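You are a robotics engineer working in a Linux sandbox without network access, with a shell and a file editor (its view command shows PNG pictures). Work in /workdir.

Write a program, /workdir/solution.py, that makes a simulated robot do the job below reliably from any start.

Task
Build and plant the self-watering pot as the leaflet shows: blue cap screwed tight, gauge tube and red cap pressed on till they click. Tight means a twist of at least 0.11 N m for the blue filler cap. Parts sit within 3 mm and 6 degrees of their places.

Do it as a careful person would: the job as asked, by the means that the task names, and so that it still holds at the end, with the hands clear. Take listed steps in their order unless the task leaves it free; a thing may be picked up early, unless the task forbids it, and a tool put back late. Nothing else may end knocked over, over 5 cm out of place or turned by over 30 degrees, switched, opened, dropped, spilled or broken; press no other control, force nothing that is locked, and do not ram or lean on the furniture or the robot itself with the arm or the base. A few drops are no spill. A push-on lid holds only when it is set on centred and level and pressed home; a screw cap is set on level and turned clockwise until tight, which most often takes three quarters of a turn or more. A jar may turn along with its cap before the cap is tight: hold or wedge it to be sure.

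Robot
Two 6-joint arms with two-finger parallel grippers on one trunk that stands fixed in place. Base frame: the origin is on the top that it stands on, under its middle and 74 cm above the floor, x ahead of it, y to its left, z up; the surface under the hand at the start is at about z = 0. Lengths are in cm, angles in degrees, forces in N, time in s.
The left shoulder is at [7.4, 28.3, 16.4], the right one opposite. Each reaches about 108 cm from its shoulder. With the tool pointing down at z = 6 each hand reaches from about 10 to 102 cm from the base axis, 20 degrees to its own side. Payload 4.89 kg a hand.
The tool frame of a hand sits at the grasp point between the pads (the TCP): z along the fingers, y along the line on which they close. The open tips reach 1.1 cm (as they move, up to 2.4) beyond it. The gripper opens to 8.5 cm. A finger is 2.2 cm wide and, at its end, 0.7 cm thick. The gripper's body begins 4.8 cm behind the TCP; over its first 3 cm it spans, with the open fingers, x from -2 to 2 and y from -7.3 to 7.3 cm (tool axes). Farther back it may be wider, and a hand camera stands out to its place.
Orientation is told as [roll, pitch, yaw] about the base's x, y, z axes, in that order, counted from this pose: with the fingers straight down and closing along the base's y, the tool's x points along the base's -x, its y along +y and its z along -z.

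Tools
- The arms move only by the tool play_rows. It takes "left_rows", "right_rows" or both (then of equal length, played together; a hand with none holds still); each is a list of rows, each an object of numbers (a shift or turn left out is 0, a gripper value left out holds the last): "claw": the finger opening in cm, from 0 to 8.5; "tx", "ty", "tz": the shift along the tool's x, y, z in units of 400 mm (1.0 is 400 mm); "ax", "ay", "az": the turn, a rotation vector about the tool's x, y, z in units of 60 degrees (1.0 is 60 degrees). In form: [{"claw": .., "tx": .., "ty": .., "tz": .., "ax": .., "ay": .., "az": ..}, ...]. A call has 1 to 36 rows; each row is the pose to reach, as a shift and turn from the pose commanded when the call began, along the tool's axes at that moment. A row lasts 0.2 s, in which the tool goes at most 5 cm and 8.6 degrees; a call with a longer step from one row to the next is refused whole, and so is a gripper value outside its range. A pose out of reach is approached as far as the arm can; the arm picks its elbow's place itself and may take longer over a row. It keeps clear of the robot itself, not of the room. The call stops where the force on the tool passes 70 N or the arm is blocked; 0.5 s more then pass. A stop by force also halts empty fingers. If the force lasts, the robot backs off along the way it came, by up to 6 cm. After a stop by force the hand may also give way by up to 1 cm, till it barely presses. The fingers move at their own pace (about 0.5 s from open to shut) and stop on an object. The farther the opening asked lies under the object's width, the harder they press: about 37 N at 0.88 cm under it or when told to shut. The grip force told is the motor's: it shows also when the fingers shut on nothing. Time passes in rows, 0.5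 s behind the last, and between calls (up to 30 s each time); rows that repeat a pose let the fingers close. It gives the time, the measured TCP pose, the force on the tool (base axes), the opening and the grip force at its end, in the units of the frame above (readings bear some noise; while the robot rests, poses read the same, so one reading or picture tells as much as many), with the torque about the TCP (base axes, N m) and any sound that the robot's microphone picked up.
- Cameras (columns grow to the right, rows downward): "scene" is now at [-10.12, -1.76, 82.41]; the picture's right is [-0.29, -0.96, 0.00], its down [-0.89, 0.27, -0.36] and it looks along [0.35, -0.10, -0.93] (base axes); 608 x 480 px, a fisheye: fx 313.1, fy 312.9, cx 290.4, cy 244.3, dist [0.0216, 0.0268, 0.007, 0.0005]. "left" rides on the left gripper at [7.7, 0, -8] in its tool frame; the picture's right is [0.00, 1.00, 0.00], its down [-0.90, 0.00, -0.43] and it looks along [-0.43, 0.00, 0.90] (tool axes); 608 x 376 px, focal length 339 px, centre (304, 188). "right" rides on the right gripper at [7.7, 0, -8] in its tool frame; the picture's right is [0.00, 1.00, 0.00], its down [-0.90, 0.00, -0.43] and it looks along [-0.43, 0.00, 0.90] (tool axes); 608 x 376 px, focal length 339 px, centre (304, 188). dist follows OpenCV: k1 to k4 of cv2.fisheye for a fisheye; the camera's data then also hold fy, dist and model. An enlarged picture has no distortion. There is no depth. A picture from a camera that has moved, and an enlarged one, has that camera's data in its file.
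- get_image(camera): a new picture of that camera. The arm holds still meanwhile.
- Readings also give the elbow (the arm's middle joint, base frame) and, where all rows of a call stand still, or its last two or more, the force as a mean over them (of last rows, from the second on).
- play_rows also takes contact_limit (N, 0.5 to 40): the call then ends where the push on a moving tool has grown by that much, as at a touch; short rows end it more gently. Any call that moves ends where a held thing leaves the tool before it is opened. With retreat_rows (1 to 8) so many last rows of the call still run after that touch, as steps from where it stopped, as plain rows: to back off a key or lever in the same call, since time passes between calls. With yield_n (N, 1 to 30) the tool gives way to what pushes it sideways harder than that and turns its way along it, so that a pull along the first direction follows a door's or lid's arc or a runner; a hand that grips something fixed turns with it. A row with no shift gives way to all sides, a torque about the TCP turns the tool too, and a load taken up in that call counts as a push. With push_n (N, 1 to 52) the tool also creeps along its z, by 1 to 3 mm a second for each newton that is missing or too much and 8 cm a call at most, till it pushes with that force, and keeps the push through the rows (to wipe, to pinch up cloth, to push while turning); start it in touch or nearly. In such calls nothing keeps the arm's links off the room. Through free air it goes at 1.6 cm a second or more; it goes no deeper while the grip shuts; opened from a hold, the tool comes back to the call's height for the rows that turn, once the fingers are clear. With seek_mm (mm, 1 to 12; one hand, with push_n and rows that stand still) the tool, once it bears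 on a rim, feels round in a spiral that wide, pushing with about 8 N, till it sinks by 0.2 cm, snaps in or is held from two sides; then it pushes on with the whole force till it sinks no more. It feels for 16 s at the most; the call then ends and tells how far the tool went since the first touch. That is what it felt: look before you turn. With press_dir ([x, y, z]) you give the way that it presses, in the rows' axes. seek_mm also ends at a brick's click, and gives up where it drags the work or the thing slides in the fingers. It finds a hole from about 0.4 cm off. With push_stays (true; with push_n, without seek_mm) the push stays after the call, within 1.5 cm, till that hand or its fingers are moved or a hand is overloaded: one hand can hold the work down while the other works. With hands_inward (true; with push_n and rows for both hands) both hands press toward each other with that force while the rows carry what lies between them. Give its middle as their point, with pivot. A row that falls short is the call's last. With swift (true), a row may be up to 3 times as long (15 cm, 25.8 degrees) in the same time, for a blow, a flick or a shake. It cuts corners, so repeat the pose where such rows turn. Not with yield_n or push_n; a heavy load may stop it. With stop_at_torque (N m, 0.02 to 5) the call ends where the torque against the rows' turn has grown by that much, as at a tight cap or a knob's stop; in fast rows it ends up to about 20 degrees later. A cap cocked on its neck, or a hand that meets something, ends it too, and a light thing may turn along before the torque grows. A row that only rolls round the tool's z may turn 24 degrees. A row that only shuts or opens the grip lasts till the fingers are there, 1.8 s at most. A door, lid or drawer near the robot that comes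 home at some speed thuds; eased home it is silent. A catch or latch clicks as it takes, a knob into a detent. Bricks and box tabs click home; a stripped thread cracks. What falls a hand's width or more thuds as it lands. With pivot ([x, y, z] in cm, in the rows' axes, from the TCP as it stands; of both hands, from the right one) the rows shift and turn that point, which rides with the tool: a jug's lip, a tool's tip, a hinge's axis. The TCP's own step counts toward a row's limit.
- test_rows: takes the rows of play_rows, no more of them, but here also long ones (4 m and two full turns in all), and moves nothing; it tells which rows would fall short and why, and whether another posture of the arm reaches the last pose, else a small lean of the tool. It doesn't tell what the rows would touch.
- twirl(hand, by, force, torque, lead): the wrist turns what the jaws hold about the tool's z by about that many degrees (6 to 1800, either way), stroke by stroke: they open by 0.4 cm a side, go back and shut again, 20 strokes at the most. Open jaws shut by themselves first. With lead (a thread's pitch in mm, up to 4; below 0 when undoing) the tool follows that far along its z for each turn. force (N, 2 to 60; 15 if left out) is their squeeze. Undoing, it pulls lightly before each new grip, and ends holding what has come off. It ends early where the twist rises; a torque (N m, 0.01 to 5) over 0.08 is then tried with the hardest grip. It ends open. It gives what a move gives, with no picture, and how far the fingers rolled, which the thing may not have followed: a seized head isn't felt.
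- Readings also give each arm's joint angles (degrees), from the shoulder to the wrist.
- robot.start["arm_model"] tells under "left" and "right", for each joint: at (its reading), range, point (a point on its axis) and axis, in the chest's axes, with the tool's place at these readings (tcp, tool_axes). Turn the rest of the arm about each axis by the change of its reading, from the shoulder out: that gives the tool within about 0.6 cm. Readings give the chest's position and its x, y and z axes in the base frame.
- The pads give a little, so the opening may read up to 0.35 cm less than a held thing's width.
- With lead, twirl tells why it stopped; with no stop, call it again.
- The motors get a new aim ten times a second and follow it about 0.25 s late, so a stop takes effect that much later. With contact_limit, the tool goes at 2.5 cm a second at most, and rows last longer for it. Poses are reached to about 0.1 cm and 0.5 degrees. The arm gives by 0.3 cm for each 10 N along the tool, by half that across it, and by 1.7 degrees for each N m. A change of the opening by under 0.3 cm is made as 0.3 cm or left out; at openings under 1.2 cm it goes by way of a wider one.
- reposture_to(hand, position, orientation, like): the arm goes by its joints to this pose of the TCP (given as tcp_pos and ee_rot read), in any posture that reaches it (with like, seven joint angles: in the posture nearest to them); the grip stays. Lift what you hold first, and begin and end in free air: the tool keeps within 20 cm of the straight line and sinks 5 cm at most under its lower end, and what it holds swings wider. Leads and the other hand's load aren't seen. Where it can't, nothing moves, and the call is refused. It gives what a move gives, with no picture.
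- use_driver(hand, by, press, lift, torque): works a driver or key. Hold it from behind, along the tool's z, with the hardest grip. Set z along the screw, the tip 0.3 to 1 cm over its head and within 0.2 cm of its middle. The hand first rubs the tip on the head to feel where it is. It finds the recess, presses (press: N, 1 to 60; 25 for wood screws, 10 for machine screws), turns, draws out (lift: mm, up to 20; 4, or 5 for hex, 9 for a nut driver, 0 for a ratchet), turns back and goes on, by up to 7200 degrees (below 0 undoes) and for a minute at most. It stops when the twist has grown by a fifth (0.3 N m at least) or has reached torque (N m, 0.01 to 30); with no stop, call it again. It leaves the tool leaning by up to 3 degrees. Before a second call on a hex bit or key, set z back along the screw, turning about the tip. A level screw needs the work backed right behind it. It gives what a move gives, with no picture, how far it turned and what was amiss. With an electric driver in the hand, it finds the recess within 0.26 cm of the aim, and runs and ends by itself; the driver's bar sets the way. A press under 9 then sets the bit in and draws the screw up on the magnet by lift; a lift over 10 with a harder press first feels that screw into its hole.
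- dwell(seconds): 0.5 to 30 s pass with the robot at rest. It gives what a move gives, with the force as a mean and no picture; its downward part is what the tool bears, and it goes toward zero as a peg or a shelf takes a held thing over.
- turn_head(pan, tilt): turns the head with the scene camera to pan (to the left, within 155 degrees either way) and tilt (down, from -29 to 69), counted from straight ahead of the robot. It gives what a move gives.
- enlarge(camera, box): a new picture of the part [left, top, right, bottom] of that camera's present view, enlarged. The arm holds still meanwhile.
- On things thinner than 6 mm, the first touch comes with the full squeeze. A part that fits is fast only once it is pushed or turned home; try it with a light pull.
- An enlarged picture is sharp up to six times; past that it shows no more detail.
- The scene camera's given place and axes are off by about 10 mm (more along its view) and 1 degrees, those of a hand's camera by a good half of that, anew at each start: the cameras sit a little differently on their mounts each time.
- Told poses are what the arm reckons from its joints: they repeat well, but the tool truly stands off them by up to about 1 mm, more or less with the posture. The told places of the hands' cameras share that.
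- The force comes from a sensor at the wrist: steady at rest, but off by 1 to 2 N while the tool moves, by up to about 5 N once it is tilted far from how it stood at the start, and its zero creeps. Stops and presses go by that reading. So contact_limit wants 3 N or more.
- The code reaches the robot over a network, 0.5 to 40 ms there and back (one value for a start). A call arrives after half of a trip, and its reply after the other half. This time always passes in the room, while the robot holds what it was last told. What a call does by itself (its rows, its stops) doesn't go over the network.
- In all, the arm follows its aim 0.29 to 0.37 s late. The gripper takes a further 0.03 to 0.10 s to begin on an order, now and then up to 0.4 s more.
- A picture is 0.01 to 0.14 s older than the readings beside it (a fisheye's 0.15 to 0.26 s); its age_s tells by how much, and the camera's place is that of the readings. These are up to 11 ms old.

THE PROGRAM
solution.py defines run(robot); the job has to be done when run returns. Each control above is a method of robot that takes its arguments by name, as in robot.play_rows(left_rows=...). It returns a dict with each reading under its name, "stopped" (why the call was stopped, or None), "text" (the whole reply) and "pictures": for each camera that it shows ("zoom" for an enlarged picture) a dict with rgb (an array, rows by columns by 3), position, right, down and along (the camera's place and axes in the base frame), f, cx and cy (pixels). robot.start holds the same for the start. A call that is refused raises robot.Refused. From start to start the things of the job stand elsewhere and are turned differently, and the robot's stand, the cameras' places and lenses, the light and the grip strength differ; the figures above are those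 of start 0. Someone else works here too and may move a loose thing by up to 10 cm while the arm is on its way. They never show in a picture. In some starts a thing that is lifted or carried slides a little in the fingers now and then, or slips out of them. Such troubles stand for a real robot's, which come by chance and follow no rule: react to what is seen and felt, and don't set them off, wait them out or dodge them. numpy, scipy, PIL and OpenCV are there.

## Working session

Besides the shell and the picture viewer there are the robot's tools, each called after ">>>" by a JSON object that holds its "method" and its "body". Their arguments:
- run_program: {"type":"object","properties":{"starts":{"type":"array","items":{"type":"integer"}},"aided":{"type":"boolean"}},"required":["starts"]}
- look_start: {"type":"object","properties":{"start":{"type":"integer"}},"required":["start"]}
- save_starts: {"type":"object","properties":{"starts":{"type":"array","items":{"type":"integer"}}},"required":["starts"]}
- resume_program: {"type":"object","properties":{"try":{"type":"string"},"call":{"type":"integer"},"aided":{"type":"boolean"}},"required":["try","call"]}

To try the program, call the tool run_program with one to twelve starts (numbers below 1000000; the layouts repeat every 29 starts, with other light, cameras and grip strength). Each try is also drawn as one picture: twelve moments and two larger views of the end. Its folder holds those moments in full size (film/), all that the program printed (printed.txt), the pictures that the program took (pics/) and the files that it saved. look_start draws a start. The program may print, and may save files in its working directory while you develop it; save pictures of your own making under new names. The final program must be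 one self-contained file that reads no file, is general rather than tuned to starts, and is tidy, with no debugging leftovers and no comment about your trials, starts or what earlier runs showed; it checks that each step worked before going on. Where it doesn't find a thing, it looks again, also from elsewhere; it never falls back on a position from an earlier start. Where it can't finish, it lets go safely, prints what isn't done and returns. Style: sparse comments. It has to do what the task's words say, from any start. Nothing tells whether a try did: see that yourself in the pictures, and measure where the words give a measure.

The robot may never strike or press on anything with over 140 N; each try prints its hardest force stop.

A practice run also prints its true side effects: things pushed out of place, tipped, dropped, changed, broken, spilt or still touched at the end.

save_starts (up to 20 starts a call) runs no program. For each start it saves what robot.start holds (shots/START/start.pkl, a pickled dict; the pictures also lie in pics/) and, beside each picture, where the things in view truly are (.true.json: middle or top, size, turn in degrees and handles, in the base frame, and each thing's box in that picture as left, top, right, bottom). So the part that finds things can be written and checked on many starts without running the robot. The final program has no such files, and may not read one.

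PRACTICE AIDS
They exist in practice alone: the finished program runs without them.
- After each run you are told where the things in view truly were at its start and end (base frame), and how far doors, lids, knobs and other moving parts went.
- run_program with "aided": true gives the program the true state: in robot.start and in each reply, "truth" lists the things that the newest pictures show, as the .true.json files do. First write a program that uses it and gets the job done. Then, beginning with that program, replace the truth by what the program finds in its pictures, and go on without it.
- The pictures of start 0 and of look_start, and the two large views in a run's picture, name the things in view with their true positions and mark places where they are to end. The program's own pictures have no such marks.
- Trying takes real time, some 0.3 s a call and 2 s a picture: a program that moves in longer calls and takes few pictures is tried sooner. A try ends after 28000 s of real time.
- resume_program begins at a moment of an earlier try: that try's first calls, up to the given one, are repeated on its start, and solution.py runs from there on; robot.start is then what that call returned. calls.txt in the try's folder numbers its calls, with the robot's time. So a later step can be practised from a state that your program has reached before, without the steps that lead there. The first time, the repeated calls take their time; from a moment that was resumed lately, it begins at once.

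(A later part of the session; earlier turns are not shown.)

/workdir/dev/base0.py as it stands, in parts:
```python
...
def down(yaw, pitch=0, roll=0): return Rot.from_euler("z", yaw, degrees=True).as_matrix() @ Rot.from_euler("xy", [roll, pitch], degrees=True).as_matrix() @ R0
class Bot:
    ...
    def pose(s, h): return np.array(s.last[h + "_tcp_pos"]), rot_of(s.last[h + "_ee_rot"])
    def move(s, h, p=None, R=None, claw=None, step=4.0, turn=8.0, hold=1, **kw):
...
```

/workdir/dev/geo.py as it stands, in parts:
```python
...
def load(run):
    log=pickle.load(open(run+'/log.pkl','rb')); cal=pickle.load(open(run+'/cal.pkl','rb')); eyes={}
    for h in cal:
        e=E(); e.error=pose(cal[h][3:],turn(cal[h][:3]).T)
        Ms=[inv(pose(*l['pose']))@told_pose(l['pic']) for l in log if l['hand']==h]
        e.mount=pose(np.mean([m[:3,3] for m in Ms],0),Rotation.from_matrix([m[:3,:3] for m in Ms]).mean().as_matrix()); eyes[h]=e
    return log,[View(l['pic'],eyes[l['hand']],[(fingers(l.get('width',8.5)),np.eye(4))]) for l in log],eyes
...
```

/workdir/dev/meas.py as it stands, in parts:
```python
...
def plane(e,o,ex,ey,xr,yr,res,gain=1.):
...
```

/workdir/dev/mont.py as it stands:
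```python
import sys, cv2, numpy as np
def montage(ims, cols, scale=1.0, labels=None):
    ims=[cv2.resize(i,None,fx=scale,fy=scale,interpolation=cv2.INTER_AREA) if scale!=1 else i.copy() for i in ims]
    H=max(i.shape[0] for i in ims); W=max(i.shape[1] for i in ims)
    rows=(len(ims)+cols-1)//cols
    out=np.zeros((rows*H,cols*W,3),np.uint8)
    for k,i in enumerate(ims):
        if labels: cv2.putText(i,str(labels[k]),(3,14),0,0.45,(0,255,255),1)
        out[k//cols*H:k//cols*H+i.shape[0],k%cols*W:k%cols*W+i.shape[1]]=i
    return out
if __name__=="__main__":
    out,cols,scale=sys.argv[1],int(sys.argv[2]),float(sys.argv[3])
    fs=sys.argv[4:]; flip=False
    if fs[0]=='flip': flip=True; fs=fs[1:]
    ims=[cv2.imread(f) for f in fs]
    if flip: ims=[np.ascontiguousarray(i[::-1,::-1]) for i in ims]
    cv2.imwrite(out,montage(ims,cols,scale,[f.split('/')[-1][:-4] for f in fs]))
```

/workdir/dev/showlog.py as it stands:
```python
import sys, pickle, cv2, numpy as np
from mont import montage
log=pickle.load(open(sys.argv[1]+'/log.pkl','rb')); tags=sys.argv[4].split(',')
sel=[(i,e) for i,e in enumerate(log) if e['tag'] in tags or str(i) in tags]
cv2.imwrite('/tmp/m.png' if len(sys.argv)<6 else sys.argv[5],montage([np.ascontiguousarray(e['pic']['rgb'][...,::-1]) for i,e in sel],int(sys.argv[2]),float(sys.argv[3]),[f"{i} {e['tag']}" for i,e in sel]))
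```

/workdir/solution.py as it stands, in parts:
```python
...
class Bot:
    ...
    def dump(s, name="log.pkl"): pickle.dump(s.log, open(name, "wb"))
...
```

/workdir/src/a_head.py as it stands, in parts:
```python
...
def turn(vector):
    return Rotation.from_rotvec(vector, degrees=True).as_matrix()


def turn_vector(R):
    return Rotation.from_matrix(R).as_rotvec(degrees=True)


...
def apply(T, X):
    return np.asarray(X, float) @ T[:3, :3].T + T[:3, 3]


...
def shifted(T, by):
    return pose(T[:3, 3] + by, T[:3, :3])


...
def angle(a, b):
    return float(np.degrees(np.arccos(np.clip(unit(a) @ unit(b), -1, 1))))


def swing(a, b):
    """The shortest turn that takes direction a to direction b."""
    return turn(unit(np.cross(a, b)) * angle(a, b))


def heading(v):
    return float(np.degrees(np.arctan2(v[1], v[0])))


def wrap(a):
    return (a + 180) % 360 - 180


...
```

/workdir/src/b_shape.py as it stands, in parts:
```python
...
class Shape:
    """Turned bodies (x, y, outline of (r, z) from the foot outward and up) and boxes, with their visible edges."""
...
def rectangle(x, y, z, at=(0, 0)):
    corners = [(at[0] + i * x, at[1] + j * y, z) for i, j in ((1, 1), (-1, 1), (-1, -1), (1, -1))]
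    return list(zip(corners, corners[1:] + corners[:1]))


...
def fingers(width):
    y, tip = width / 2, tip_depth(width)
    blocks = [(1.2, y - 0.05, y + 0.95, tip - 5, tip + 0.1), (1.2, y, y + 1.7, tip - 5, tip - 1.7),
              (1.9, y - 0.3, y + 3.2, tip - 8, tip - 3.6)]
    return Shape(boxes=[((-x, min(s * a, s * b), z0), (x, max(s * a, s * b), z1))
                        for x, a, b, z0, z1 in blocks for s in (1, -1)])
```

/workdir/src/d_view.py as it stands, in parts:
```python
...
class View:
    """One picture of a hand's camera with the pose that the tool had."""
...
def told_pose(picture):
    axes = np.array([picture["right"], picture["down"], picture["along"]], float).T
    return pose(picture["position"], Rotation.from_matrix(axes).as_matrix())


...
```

View /tmp/m.png

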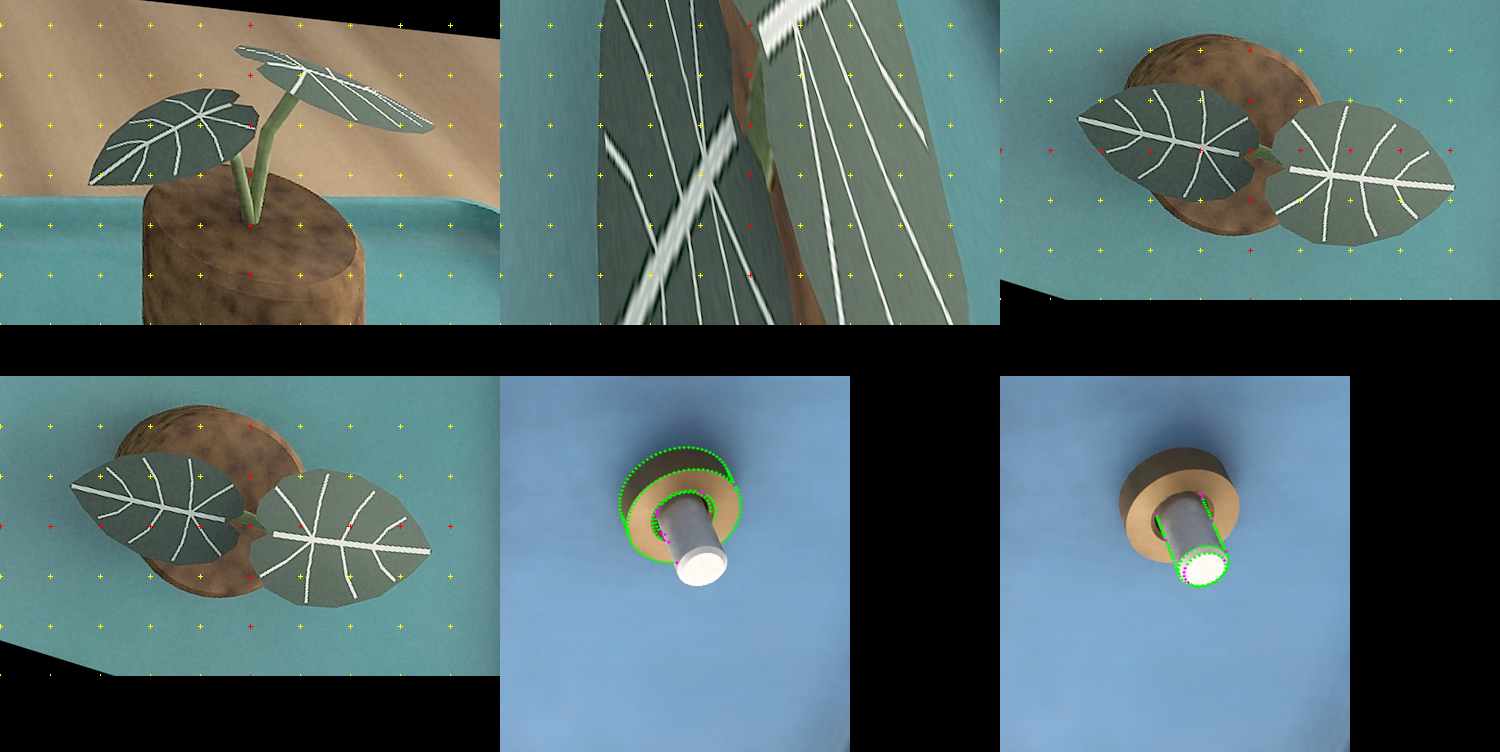

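```bash
cd /workdir/dev; cat > e3.py <<'EOF'
def run(robot):
    b = Bot(robot)
    b.move("right", [40, -25, 30], down(0)); b.move("left", [40, 25, 30], down(0))
    def test(h, poses):
        p0, Rs = b.pose(h); rows = []
        for p, R in poses:
            d = Rs.T @ (np.array(p) - p0); w = Rot.from_matrix(Rs.T @ R).as_rotvec(degrees=True)
            rows.append(dict(zip(("tx", "ty", "tz", "ax", "ay", "az"), map(float, np.r_[d / 40, w / 60]))))
        return robot.test_rows(**{h + "_rows": rows})
    o = test("left", [([23, 38, 4], down(0))]); print({k: v for k, v in o.items() if k not in ("truth",)})
    for h, pts in (("left", [(23, 38), (23, 32), (23, 25.5), (28, 38)]), ("right", [(23, -37), (23, -45), (26, -45)])):
        for x, y in pts:
            for yaw in (0, 60, 120, -60, -120, 170):
                print(h, x, y, yaw, test(h, [([x, y, 20], down(yaw)), ([x, y, 4], down(yaw))])["text"][:330])
EOF
cat base0.py e3.py > ../solution.py
```

```text
(no output)
```

>>> {"method": "run_program", "body": {"starts": [1]}}

```text
start 1: the program ran to its end; ended at 4 s after 45 calls; force stops 0; side effects: none; picture: runs/006_start1/film.png
truly, at the start (base frame, cm): pot tank middle [29.4, -0.5, 2.8], turned -120.0 degrees; yellow float middle [23.0, 32.0, 4.2], turned -90.0 degrees; grey deck middle [34.9, 24.9, 2.1], turned 40.0 degrees; green strainer middle [28.5, -39.4, 1.7], turned -143.0 degrees; black inner pot middle [36.0, -21.0, 2.6], turned -90.0 degrees; baby alocasia middle [35.3, -31.0, 4.5], turned -90.0 degrees; clear gauge tube middle [23.0, 25.5, 2.9], turned -90.0 degrees; red gauge cap middle [29.9, -22.9, 1.1], turned 128.0 degrees; self-watering pot leaflet middle [55.5, 3.0, 13.3], turned -90.0 degrees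; tube plug middle [49.3, -57.0, 0.7], turned 90.0 degrees; tube plug middle [49.3, -58.9, 0.7], turned 90.0 degrees; teal planter tray middle [30.0, -26.0, 0.8], turned -90.0 degrees; tube plug middle [49.3, -60.8, 0.7], turned 90.0 degrees; tube plug middle [49.3, -62.7, 0.7], turned 90.0 degrees; blue planter tray middle [30.0, 32.0, 0.8], turned -90.0 degrees
truly, at the end (base frame, cm): pot tank middle [29.4, -0.5, 2.8], turned -120.0 degrees; yellow float middle [23.0, 32.0, 4.2], turned -90.0 degrees; grey deck middle [34.9, 24.9, 2.1], turned 40.0 degrees; green strainer middle [28.5, -39.4, 1.7], turned -143.0 degrees; black inner pot middle [36.0, -21.0, 2.6], turned -90.0 degrees; baby alocasia middle [35.3, -31.0, 4.5], turned -90.0 degrees; blue filler cap middle [20.2, -42.9, 1.2], turned -124.0 degrees; clear gauge tube middle [23.0, 25.5, 2.9], turned -90.0 degrees; red gauge cap middle [29.9, -22.9, 1.1], turned 128.0 degrees; teal planter tray middle [30.0, -26.0, 0.8], turned -90.0 degrees; blue planter tray middle [30.0, 32.0, 0.8], turned -90.0 degrees; self-watering pot leaflet middle [55.5, 3.0, 13.3], turned -90.0 degrees; tube plug middle [49.3, -57.0, 0.7], turned 90.0 degrees
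 clear posture reaches the last pose from here; it does with the tool turned by [-14.0, 4.0, 0.0] degrees about the base axes)
right 23 -45 -60 right hand would fall short: row 1, 2 (row 1: the arm would meet the robot's body; short by 5.2 cm and 11.0 degrees; no clear posture reaches the last pose from here; it does with the tool turned by [-15.0, 26.0, 0.0] degrees about the base axes)
right 23 -45 -120 right hand would fall short: row 1, 2 (row 1: the arm would meet the robot's body; short by 5.1 cm and 22.0 degrees; no clear posture reaches the last pose from here; it does with the tool turned by [8.0, 13.0, 0.0] degrees about the base axes)
right 23 -45 170 right hand would fall short: row 1, 2 (row 1: joint 6 at its end (1 is at the shoulder); short by 5.5 cm and 33.0 degrees; no clear posture reaches the last pose from here; it does with the tool turned by [-15.0, 3.0, 0.0] degrees about the base axes)
right 26 -45 0 right hand would fall short: row 1, 2 (row 1: the arm would meet the robot's body; short by 1.4 cm and 0.0 degrees; no clear posture reaches the last pose from here; it does with the tool turned by [-15.0, 0.0, 0.0] degrees about the base axes)
right 26 -45 60 right hand would fall short: row 1, 2 (row 1: the arm would meet the robot's body; short by 1.4 cm and 3.0 degrees; no clear posture reaches the last pose from here; it does with the tool turned by [-15.0, -4.0, 0.0] degrees about the base axes)
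right 26 -45 120 right hand would fall short: row 1, 2 (row 1: the arm would meet the robot's body; short by 1.3 cm and 6.0 degrees; no clear posture reaches the last pose from here; it does with the tool turned by [-7.0, 13.0, 0.0] degrees about the base axes)
right 26 -45 -60 right hand would fall short: row 1, 2 (row 1: the arm would meet the robot's body; short by 1.4 cm and 3.0 degrees; no clear posture reaches the last pose from here; it does with the tool turned by [-7.0, 13.0, 0.0] degrees about the base axes)
right 26 -45 -120 right hand would fall short: row 1, 2 (row 1: the arm would meet the robot's body; short by 1.3 cm and 6.0 degrees; no clear posture reaches the last pose from here; it does with the tool turned by [8.0, 13.0, 0.0] degrees about the base axes)
right 26 -45 170 right hand would fall short: row 1, 2 (row 1: joint 6 at its end (1 is at the shoulder); short by 4.7 cm and 29.0 degrees; no clear posture reaches the last pose from here; it does with the tool turned by [-9.0, 12.0, 0.0] degrees about the base axes)
```

```bash
cd /workdir; sed -e 's/ hand would fall short//; s/degrees/deg/g; s/ about the base axes//; s/no clear posture reaches the last pose from here/NOPOST/; s/it does with the tool turned by/lean/; s/the arm would meet the robot.s body/BODY/' runs/006_start1/printed.txt | cut -c1-200 | head -32; python3 - <<'EOF'
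import json,glob
for s in range(29):
    seen={}
    for s2 in (s,s+29):
        for f in glob.glob(f'shots/{s2}/pics/*.true.json'):
            for o in json.load(open(f))['things']: seen[o['name']]=o
    g=lambda n:(tuple(seen[n]['centre'][:2]) if n in seen else None)
    print(s,'tank',g('pot tank'),'bt',g('blue planter tray'),'deck',g('grey deck'),seen['grey deck']['tilt'],'str',g('green strainer'),'blue',g('blue filler cap'),'red',g('red gauge cap'),'lf',g('self-watering pot leaflet'))
EOF
```

```text
{'stopped': None, 'text': "left: row 1 (row 1: BODY; short by 7.2 cm and 0.0 deg; NOPOST; lean [-21.0, 21.0, 0.0] deg)", 'left hand would fall short': "row 1 (row 1: the arm would meet the robot's bod
left 23 38 0 left: row 2 (row 2: BODY; short by 16.1 cm and 0.0 deg; NOPOST; lean [-21.0, 21.0, 0.0] deg)
left 23 38 60 left: row 2 (row 2: BODY; short by 11.8 cm and 0.0 deg; NOPOST; lean [8.0, 13.0, 0.0] deg)
left 23 38 120 left: row 1, 2 (row 1: BODY; short by 1.7 cm and 9.0 deg; NOPOST; lean [4.0, 14.0, 0.0] deg)
left 23 38 -60 left: row 1, 2 (row 1: BODY; short by 1.7 cm and 4.0 deg; NOPOST; lean [4.0, 14.0, 0.0] deg)
left 23 38 -120 left: row 2 (row 2: BODY; short by 10.5 cm and 0.0 deg; NOPOST; lean [8.0, 13.0, 0.0] deg)
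left 23 38 170 left: row 1, 2 (row 1: BODY; short by 1.0 cm and 7.0 deg; NOPOST; lean [15.0, -3.0, 0.0] deg)
left 23 32 0 left: row 2 (row 2: BODY; short by 10.3 cm and 0.0 deg; NOPOST; lean [11.0, 11.0, 0.0] deg)
left 23 32 60 left: row 2 (row 2: BODY; short by 3.3 cm and 0.0 deg; NOPOST; lean [-4.0, 14.0, 0.0] deg)
left 23 32 120 left: row 2 (row 2: BODY; short by 13.6 cm and 0.0 deg; NOPOST; lean [7.0, -13.0, 0.0] deg)
left 23 32 -60 left: row 2 (row 2: BODY; short by 13.6 cm and 0.0 deg; NOPOST; lean [4.0, 14.0, 0.0] deg)
left 23 32 -120 left: row 2 (row 2: BODY; short by 3.3 cm and 0.0 deg; NOPOST; lean [8.0, 13.0, 0.0] deg)
left 23 32 170 left: row 2 (row 2: BODY; short by 4.1 cm and 0.0 deg; NOPOST; lean [15.0, -3.0, 0.0] deg)
left 23 25.5 0 every row is in reach
left 23 25.5 60 every row is in reach
left 23 25.5 120 every row is in reach
left 23 25.5 -60 every row is in reach
left 23 25.5 -120 every row is in reach
left 23 25.5 170 left: row 1, 2 (row 1: joint 6 at its end (1 is at the shoulder); short by 0.4 cm and 3.0 deg; another posture of the arm reaches the last pose)
left 28 38 0 left: row 2 (row 2: BODY; short by 1.5 cm and 0.0 deg; NOPOST; lean [-11.0, 11.0, 0.0] deg)
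left 28 38 60 left: row 2 (row 2: BODY; short by 1.5 cm and 0.0 deg; NOPOST; lean [-13.0, 8.0, 0.0] deg)
left 28 38 120 left: row 2 (row 2: BODY; short by 1.5 cm and 0.0 deg; NOPOST; lean [7.0, -13.0, 0.0] deg)
left 28 38 -60 left: row 2 (row 2: BODY; short by 1.5 cm and 0.0 deg; NOPOST; lean [-7.0, 13.0, 0.0] deg)
left 28 38 -120 left: row 2 (row 2: BODY; short by 1.5 cm and 0.0 deg; NOPOST; lean [8.0, 13.0, 0.0] deg)
left 28 38 170 left: row 2 (row 2: BODY; short by 1.5 cm and 0.0 deg; NOPOST; lean [9.0, -12.0, 0.0] deg)
right 23 -37 0 right: row 2 (row 2: BODY; short by 15.9 cm and 0.0 deg; NOPOST; lean [-21.0, 21.0, 0.0] deg)
right 23 -37 60 right: row 1, 2 (row 1: BODY; short by 1.7 cm and 4.0 deg; NOPOST; lean [-15.0, -4.0, 0.0] deg)
right 23 -37 120 right: row 2 (row 2: BODY; short by 10.2 cm and 0.0 deg; NOPOST; lean [-13.0, -7.0, 0.0] deg)
right 23 -37 -60 right: row 2 (row 2: BODY; short by 11.4 cm and 0.0 deg; NOPOST; lean [-7.0, 13.0, 0.0] deg)
right 23 -37 -120 right: row 1, 2 (row 1: BODY; short by 1.6 cm and 8.0 deg; NOPOST; lean [-15.0, -4.0, 0.0] deg)
right 23 -37 170 right: row 1, 2 (row 1: joint 6 at its end (1 is at the shoulder); short by 2.5 cm and 17.0 deg; NOPOST; lean [-15.0, 3.0, 0.0] deg)
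right 23 -45 0 right: row 1, 2 (row 1: BODY; short by 5.1 cm and 0.0 deg; NOPOST; lean [0.0, 15.0, 0.0] deg)
0 tank (39.6, 7.2) bt (35.0, 32.0) deck (39.5, 25.2) 2 str (25.6, -31.2) blue (24.3, -9.6) red (34.3, -21.1) lf (61.3, -2.1)
1 tank (29.4, -0.5) bt (30.0, 32.0) deck (34.9, 24.9) 2 str (28.5, -39.4) blue None red (29.9, -22.9) lf (55.5, 3.0)
2 tank (38.1, -2.2) bt (35.0, 32.0) deck (40.3, 26.2) 2 str (26.1, -9.7) blue (27.6, -24.6) red (32.8, -45.0) lf (60.5, 3.0)
3 tank (36.6, 1.8) bt (30.0, 32.0) deck (32.3, 32.9) 6 str (22.0, -10.2) blue (26.5, -36.0) red (26.9, -9.5) lf (55.5, 3.0)
4 tank (36.8, 3.5) bt (35.0, 32.0) deck (41.0, 34.9) 1 str (32.4, -20.9) blue (31.2, -15.8) red (31.9, -32.5) lf (60.8, 3.6)
5 tank (28.7, -0.1) bt (35.0, 32.0) deck (41.7, 34.2) 5 str (33.3, -16.4) blue (24.7, -33.5) red (27.5, -39.8) lf (60.5, 3.0)
6 tank (39.9, 2.4) bt (35.0, 32.0) deck (37.7, 36.8) 2 str (32.3, -31.6) blue (24.7, -36.8) red (34.0, -21.5) lf (61.3, 2.9)
7 tank (25.5, 0.8) bt (30.0, 32.0) deck (37.5, 27.0) 6 str (24.6, -20.5) blue (27.0, -29.4) red (27.0, -25.0) lf (56.0, 4.8)
8 tank (37.0, 8.0) bt (35.0, 32.0) deck (49.5, 34.1) 10 str (32.9, -30.9) blue (27.6, -45.8) red (24.3, -36.5) lf (60.5, 3.0)
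9 tank (32.0, 4.2) bt (35.0, 32.0) deck (41.1, 36.7) 1 str (30.3, -17.9) blue (24.0, -45.2) red (33.0, -46.0) lf (60.5, 3.0)
10 tank (35.5, -5.3) bt (35.0, 27.0) deck (39.2, 31.1) 7 str (28.2, -33.0) blue (34.5, -26.4) red None lf (60.7, -6.2)
11 tank (36.2, 2.4) bt (35.0, 27.0) deck (39.4, 31.2) 5 str (27.8, -17.5) blue (33.2, -40.0) red (25.3, -38.4) lf (61.2, 2.4)
12 tank (31.8, 0.0) bt (35.0, 32.0) deck (44.4, 36.9) 1 str (23.1, -34.8) blue (29.9, -43.2) red (34.3, -19.9) lf (60.9, 3.2)
13 tank (38.1, 6.7) bt (35.0, 32.0) deck (50.0, 35.3) 10 str (24.6, -9.8) blue (34.2, -23.9) red (26.2, -16.4) lf (60.7, 1.5)
14 tank (34.7, 4.3) bt (35.0, 32.0) deck (44.4, 35.8) 1 str (32.8, -18.4) blue (23.5, -36.7) red (30.5, -9.2) lf (61.1, 0.8)
15 tank (38.6, -1.4) bt (35.0, 32.0) deck (38.0, 23.0) 2 str (30.2, -16.1) blue (25.8, -8.6) red (31.0, -30.9) lf (60.8, 0.6)
16 tank (29.8, 0.4) bt (35.0, 32.0) deck (47.5, 34.4) 1 str (34.3, -16.4) blue (29.6, -44.8) red (26.3, -10.4) lf (60.5, 3.0)
17 tank (24.7, 0.4) bt (29.7, 30.7) deck (42.6, 33.4) 1 str None blue (28.2, -15.3) red (29.9, -25.1) lf (56.4, 3.5)
18 tank (37.6, 5.6) bt (34.8, 31.7) deck (40.1, 26.3) 2 str (33.5, -9.3) blue (31.8, -15.6) red (23.0, -34.1) lf (61.3, 0.0)
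19 tank (34.4, -1.7) bt (35.0, 32.0) deck (43.0, 38.8) 0 str (29.1, -11.7) blue (31.2, -26.9) red (26.0, -45.6) lf (61.1, 1.4)
20 tank (39.7, 0.2) bt (35.0, 32.0) deck (39.9, 29.0) 0 str (30.6, -32.9) blue (26.9, -8.7) red (26.2, -25.0) lf (60.5, 3.0)
21 tank (27.3, 7.8) bt (30.0, 32.0) deck (33.2, 35.4) 8 str None blue (20.8, -31.8) red (29.7, -42.1) lf (55.8, 4.5)
22 tank (33.0, 5.0) bt (35.0, 32.0) deck (38.7, 36.3) 2 str (29.9, -9.2) blue (33.8, -17.2) red (26.4, -28.2) lf (61.3, 4.4)
23 tank (28.9, 4.9) bt (35.0, 32.0) deck (39.9, 35.0) 0 str (23.2, -31.7) blue (33.2, -15.6) red (29.9, -36.5) lf (61.0, 0.2)
24 tank (38.5, 4.6) bt (35.0, 32.0) deck (48.9, 35.1) 11 str (33.1, -25.4) blue (34.9, -36.2) red (25.7, -9.3) lf (61.4, 2.0)
25 tank (29.7, -7.0) bt (35.0, 27.0) deck (38.9, 23.9) 0 str None blue (31.5, -27.7) red None lf (60.5, -2.0)
26 tank (31.9, -0.4) bt (35.0, 32.0) deck (41.0, 35.6) 5 str (31.9, -19.5) blue (34.8, -45.2) red (23.2, -33.4) lf (60.8, 3.2)
27 tank (31.0, 2.7) bt (35.0, 32.0) deck (43.0, 35.0) 1 str (33.7, -32.8) blue (23.3, -43.7) red (30.7, -21.7) lf (61.2, -0.7)
28 tank (30.4, 0.2) bt (35.0, 32.0) deck (48.5, 34.1) 2 str (31.8, -31.6) blue (30.7, -44.8) red (31.7, -23.0) lf (60.5, 3.0)
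```

```bash
cd /workdir/src; cat > c_kit.py <<'EOF'


# ---------------------------------------------------------------- the kit

def turned(outline, spacing=0.1, **more):
    return Shape([(0, 0, outline)], spacing=spacing, **more)


def walls(outer, inner, z0, z1):
    (X, Y), (x, y) = outer, inner
    return [((-X, -Y, z0), (X, -y, z1)), ((-X, y, z0), (X, Y, z1)), ((-X, -Y, z0), (-x, Y, z1)), ((x, -Y, z0), (X, Y, z1))]


TANK_FLOOR, TANK_RIM, DECK_TOP = 0.6, 5.6, 5.0
POT_AT, GAUGE_AT, FILLER_AT = (-4.0, 0.0), (2.0, 2.8), (5.2, -2.0)
WICK_SOCKET = [(0.95, 0.6), (0.95, 1.7), (0.69, 1.7), (0.55, 1.52), (0.55, 0.6)]
FLOAT_SOCKET = [(1.29, 0.6), (1.29, 1.8), (1.02, 1.8), (0.89, 1.55), (0.89, 0.6)]
POT_RING = [(2.9, 0), (2.9, 1.1), (2.66, 1.1), (2.54, 0.98), (2.54, -0.5)]
GAUGE_BOSS = [(0.63, 0), (0.63, 0.8), (0.5, 0.95), (0.36, 0.95), (0.36, -0.5)]
FILLER_NECK = [(1.13, 0), (1.13, 1.2), (0.86, 1.2), (0.76, 1.1), (0.76, -0.5)]

TANK_WALLS = walls((8.5, 5.25), (7.9, 4.65), 0, 5.4) + walls((8.5, 5.25), (8.1, 4.85), 0, TANK_RIM)
TANK_LINES = (rectangle(8.5, 5.25, TANK_RIM) + rectangle(8.1, 4.85, TANK_RIM) + rectangle(7.9, 4.65, 5.4)
              + [(a, (*a[:2], 0.4)) for a, _ in rectangle(8.5, 5.25, TANK_RIM)])
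TANK = Shape([(*POT_AT, WICK_SOCKET), (*GAUGE_AT, FLOAT_SOCKET)], TANK_WALLS, TANK_LINES, spacing=0.25)
SOCKETS = Shape([(*POT_AT, WICK_SOCKET), (*GAUGE_AT, FLOAT_SOCKET)], TANK_WALLS)
DECK = Shape([(*POT_AT, POT_RING), (*GAUGE_AT, GAUGE_BOSS), (*FILLER_AT, FILLER_NECK)],
             [((-7.8, -4.55, -0.5), (7.8, 4.55, 0))], rectangle(7.8, 4.55, 0) + rectangle(7.8, 4.55, -0.5), spacing=0.25)
WICK = turned([(0, 0), (0.41, 0), (0.5, 0.13), (0.5, 2.67), (0.41, 2.8), (0, 2.8)], 0.07)
FLOAT = turned([(0, 0), (0.7, 0), (0.8, 0.15), (0.8, 2.25), (0.71, 2.4), (0.165, 2.4), (0.165, 7.2), (0.08, 7.5), (0, 7.5)])
STRAINER = turned([(0, 0), (0.62, 0), (0.7, 0.1), (0.7, 2.4), (1.08, 2.4), (1.08, 3.3), (0.62, 3.3), (0.62, 2.4), (0, 2.4)])
BLUE_CAP = turned([(1.17, 0), (1.49, 0), (1.49, 2.14), (1.35, 2.3), (0, 2.3), (0, 2.05), (1.17, 2.05)])
TUBE = turned([(0.92, 0), (0.92, 4.88), (0.84, 5.0), (0.67, 5.0), (0.67, 0)], clear=True,
              rings=[(0, 0, 0.92, 2.97), (0, 0, 0.92, 3.79)])
RED_CAP = turned([(0.95, 0), (1.22, 0), (1.22, 1.2), (1.05, 1.4), (0, 1.4), (0, 1.1), (0.95, 1.1)])
POT = turned([(0.56, 0), (2.1, 0), (2.47, 3.1), (2.8, 3.1), (2.8, 4.3), (2.26, 4.3), (2.15, 4.2), (1.82, 0.5), (0.56, 0.5)], 0.2)
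PLANT = turned([(0, 0), (1.71, 0), (2.05, 2.7), (2.05, 4.85), (1.9, 5.05), (0, 5.05)], 0.2)
EOF
cat > f_arm.py <<'EOF'


# ---------------------------------------------------------------- arms

def aimed(yaw, direction=-UP):
    """The tool's axes: fingers down at this yaw, then swung to point along direction."""
    return swing(-UP, direction) @ turn(yaw * UP) @ FINGERS_DOWN


def yaw_of(R):
    return heading(-(swing(R[:, 2], -UP) @ R)[:, 0])


class Arm:
    """One arm with its gripper and its camera."""

    def __init__(self, rig, name):
        self.rig, self.name = rig, name
        start = rig.robot.start
        model = start["arm_model"][name]
        joints = np.array(model["point"]) + start["chest position"]
        self.base = joints[0, :2]
        self.side = float(np.sign(self.base[1]))
        self.offset = abs((np.array(model["tcp"]) - model["point"][0]) @ model["axis"][1])
        self.mount = inv(self.tool) @ told_pose(start["pictures"][name])
        self.error, self.load = np.eye(4), []

    def reading(self, what):
        return self.rig.readings[f"{self.name}_{what}"]

    @property
    def tool(self):
        R = Rotation.from_euler("xyz", self.reading("ee_rot"), degrees=True).as_matrix()
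        return pose(self.reading("tcp_pos"), R @ FINGERS_DOWN)

    @property
    def width(self):
        return float(self.reading("width"))

    def wrist(self, T):
        """How far the wrist stands from the arm's base, and the heading of the arm's plane."""
        away = apply(T, (0, 0, -24.2))[:2] - self.base
        far = np.hypot(*away)
        return far, heading(away) + self.side * np.degrees(np.arcsin(min(1, self.offset / far)))

    def twist(self, T):
        """The roll of the last joint from the middle of its range."""
        return wrap(yaw_of(T[:3, :3]) - self.wrist(T)[1])

    def path(self, A, B, step=4.6, turn_step=8.0):
        a, b = (self.wrist(T)[1] + self.twist(T) for T in (A, B))
        sweep = abs(b - a) + angle(A[:3, 2], B[:3, 2])
        n = int(np.ceil(max(gap(A, B) / step, sweep / turn_step, 1e-6)))
        shares = np.arange(1, n + 1) / n if n < 3 else np.r_[0.4, np.arange(1, n), n - 0.45, n - 0.12, n] / n
        return [pose(A[:3, 3] + s * (B[:3, 3] - A[:3, 3]), aimed(a + s * (b - a), A[:3, 2] + s * (B[:3, 2] - A[:3, 2])))
                for s in shares]

    def rows(self, poses, claw=None):
        rows, back = [], inv(self.tool)
        for T in poses:
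            step = back @ T
            values = np.r_[step[:3, 3] / 40, turn_vector(step[:3, :3]) / 60]
            rows.append(dict(zip(("tx", "ty", "tz", "ax", "ay", "az"), map(float, values))))
            if claw is not None:
                rows[-1]["claw"] = float(np.clip(claw, 0, 8.5))
        return {f"{self.name}_rows": rows}

    def play(self, poses, claw=None, **options):
        return self.rig.call("play_rows", **self.rows(poses, claw), **options)

    def move(self, goal, claw=None, step=4.6, **options):
        """Goes straight to goal and comes to rest; returns why it stopped short, or None."""
        for _ in range(6):
            start = self.tool
            poses = self.path(start, goal, step)
            leg = [T for T in poses[:34] if np.linalg.norm(turn_vector(start[:3, :3].T @ T[:3, :3])) < 165]
            leg = poses[:next((i for i, T in enumerate(poses) if i >= len(leg) or T is not leg[i]), len(poses))]
            reply = self.play(leg + leg[-1:] * 2, claw, **options)
            if reply["stopped"] or len(leg) == len(poses):
                break
        return reply["stopped"] or (None if gap(self.tool, goal) < 0.4 else "fell short")

    def picture(self, around=None, radius=None):
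        """The whole view, or the part of it enlarged that holds a ball of this radius."""
        if around is None:
            picture = self.rig.call("get_image", camera=self.name)["pictures"][self.name]
        else:
            lens = self.rig.robot.start["pictures"][self.name]
            size = np.array(lens["rgb"].shape[1::-1])
            c = apply(inv(self.tool @ self.mount @ self.error), around)
            half = size / 2 * np.clip(lens["f"] * radius * np.linalg.norm(c) / c[2] ** 2 / (size[1] / 2), 1 / 6, 1)
            middle = np.clip((lens["cx"], lens["cy"]) + lens["f"] * c[:2] / c[2], half, size - half)
            box = [int(round(v)) for v in (*(middle - half), *(middle + half))]
            picture = self.rig.call("enlarge", camera=self.name, box=box)["pictures"]["zoom"]
        return View(picture, self, [(fingers(self.width), np.eye(4)), *self.load])

    def eyeing(self, X, distance, yaw, lean=0.0):
        """The tool's pose that has X in mid-picture; at a lean of 25 the camera looks straight down."""
        R = turn(yaw * UP) @ turn((0, lean, 0)) @ FINGERS_DOWN
        return pose(X - R @ apply(self.mount, (0, 0, distance)), R)
EOF
cd ../dev; cat > e4.py <<'EOF'
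import pickle
class Rig:
    def __init__(s, robot): s.robot = robot; s.readings = robot.start; s.truth = {o["name"]: o for o in robot.start.get("truth", [])}
    def call(s, name, **kw):
        o = getattr(s.robot, name)(**kw)
        if "left_tcp_pos" in o: s.readings = o
        for t in o.get("truth", []): s.truth[t["name"]] = t
        return o
LOG = []
def run(robot):
    rig = Rig(robot); L, R = Arm(rig, "left"), Arm(rig, "right")
    def snap(a, tag, *k):
        v = a.picture(*k)
        LOG.append(dict(tag=tag, hand=a.name, pic=dict(rgb=v.rgb, f=v.f, cx=v.centre[0] + .5, cy=v.centre[1] + .5, position=v.told[:3, 3], right=v.told[:3, 0], down=v.told[:3, 1], along=v.told[:3, 2]), pose=(a.tool[:3, 3], a.tool[:3, :3]), width=a.width, mount=a.mount))
    def go(a, T):
        r = a.move(T)
        if r: print(a.name, T[:3, 3].round(1), r)
    for a in (L, R): go(a, shifted(a.tool, (0, 0, 37 - a.tool[2, 3])))
    for a in (L, R):
        go(a, a.eyeing(np.array([34, a.side * 30, 0]), 46, 0, 25)); snap(a, "side")
    for a in (L, R):
        go(a, a.eyeing(np.array([33, 0, 0]), 46, 0, 25)); snap(a, "mid")
        c = np.array(rig.truth["pot tank"]["centre"]) + (0, 0, 1.5)
        for yaw, lean, d in ((-a.side * 120, 0, 29), (-a.side * 30, 20, 27), (a.side * 60, 0, 29)):
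            go(a, a.eyeing(c, d, yaw, lean)); snap(a, "cal"); snap(a, "calz", c, 11)
        go(a, a.eyeing(np.array([34, a.side * 30, 0]), 46, 0, 25))
        for n in (("yellow float", "clear gauge tube", "wick", "grey deck") if a is L else ("green strainer", "blue filler cap", "red gauge cap", "black inner pot", "baby alocasia")):
            if n == "wick": snap(a, n, np.array(rig.truth["yellow float"]["centre"]) + (0, 6, -2.5), 4)
            elif n in rig.truth: snap(a, n, np.array(rig.truth[n]["centre"]), 10 if "deck" in n else 5)
    pickle.dump(LOG, open("log.pkl", "wb")); pickle.dump(rig.truth, open("truth.pkl", "wb"))
EOF
cat ../src/{a_head,b_shape,c_kit,d_view,f_arm}.py e4.py > ../solution.py
```

```text
(no output)
```

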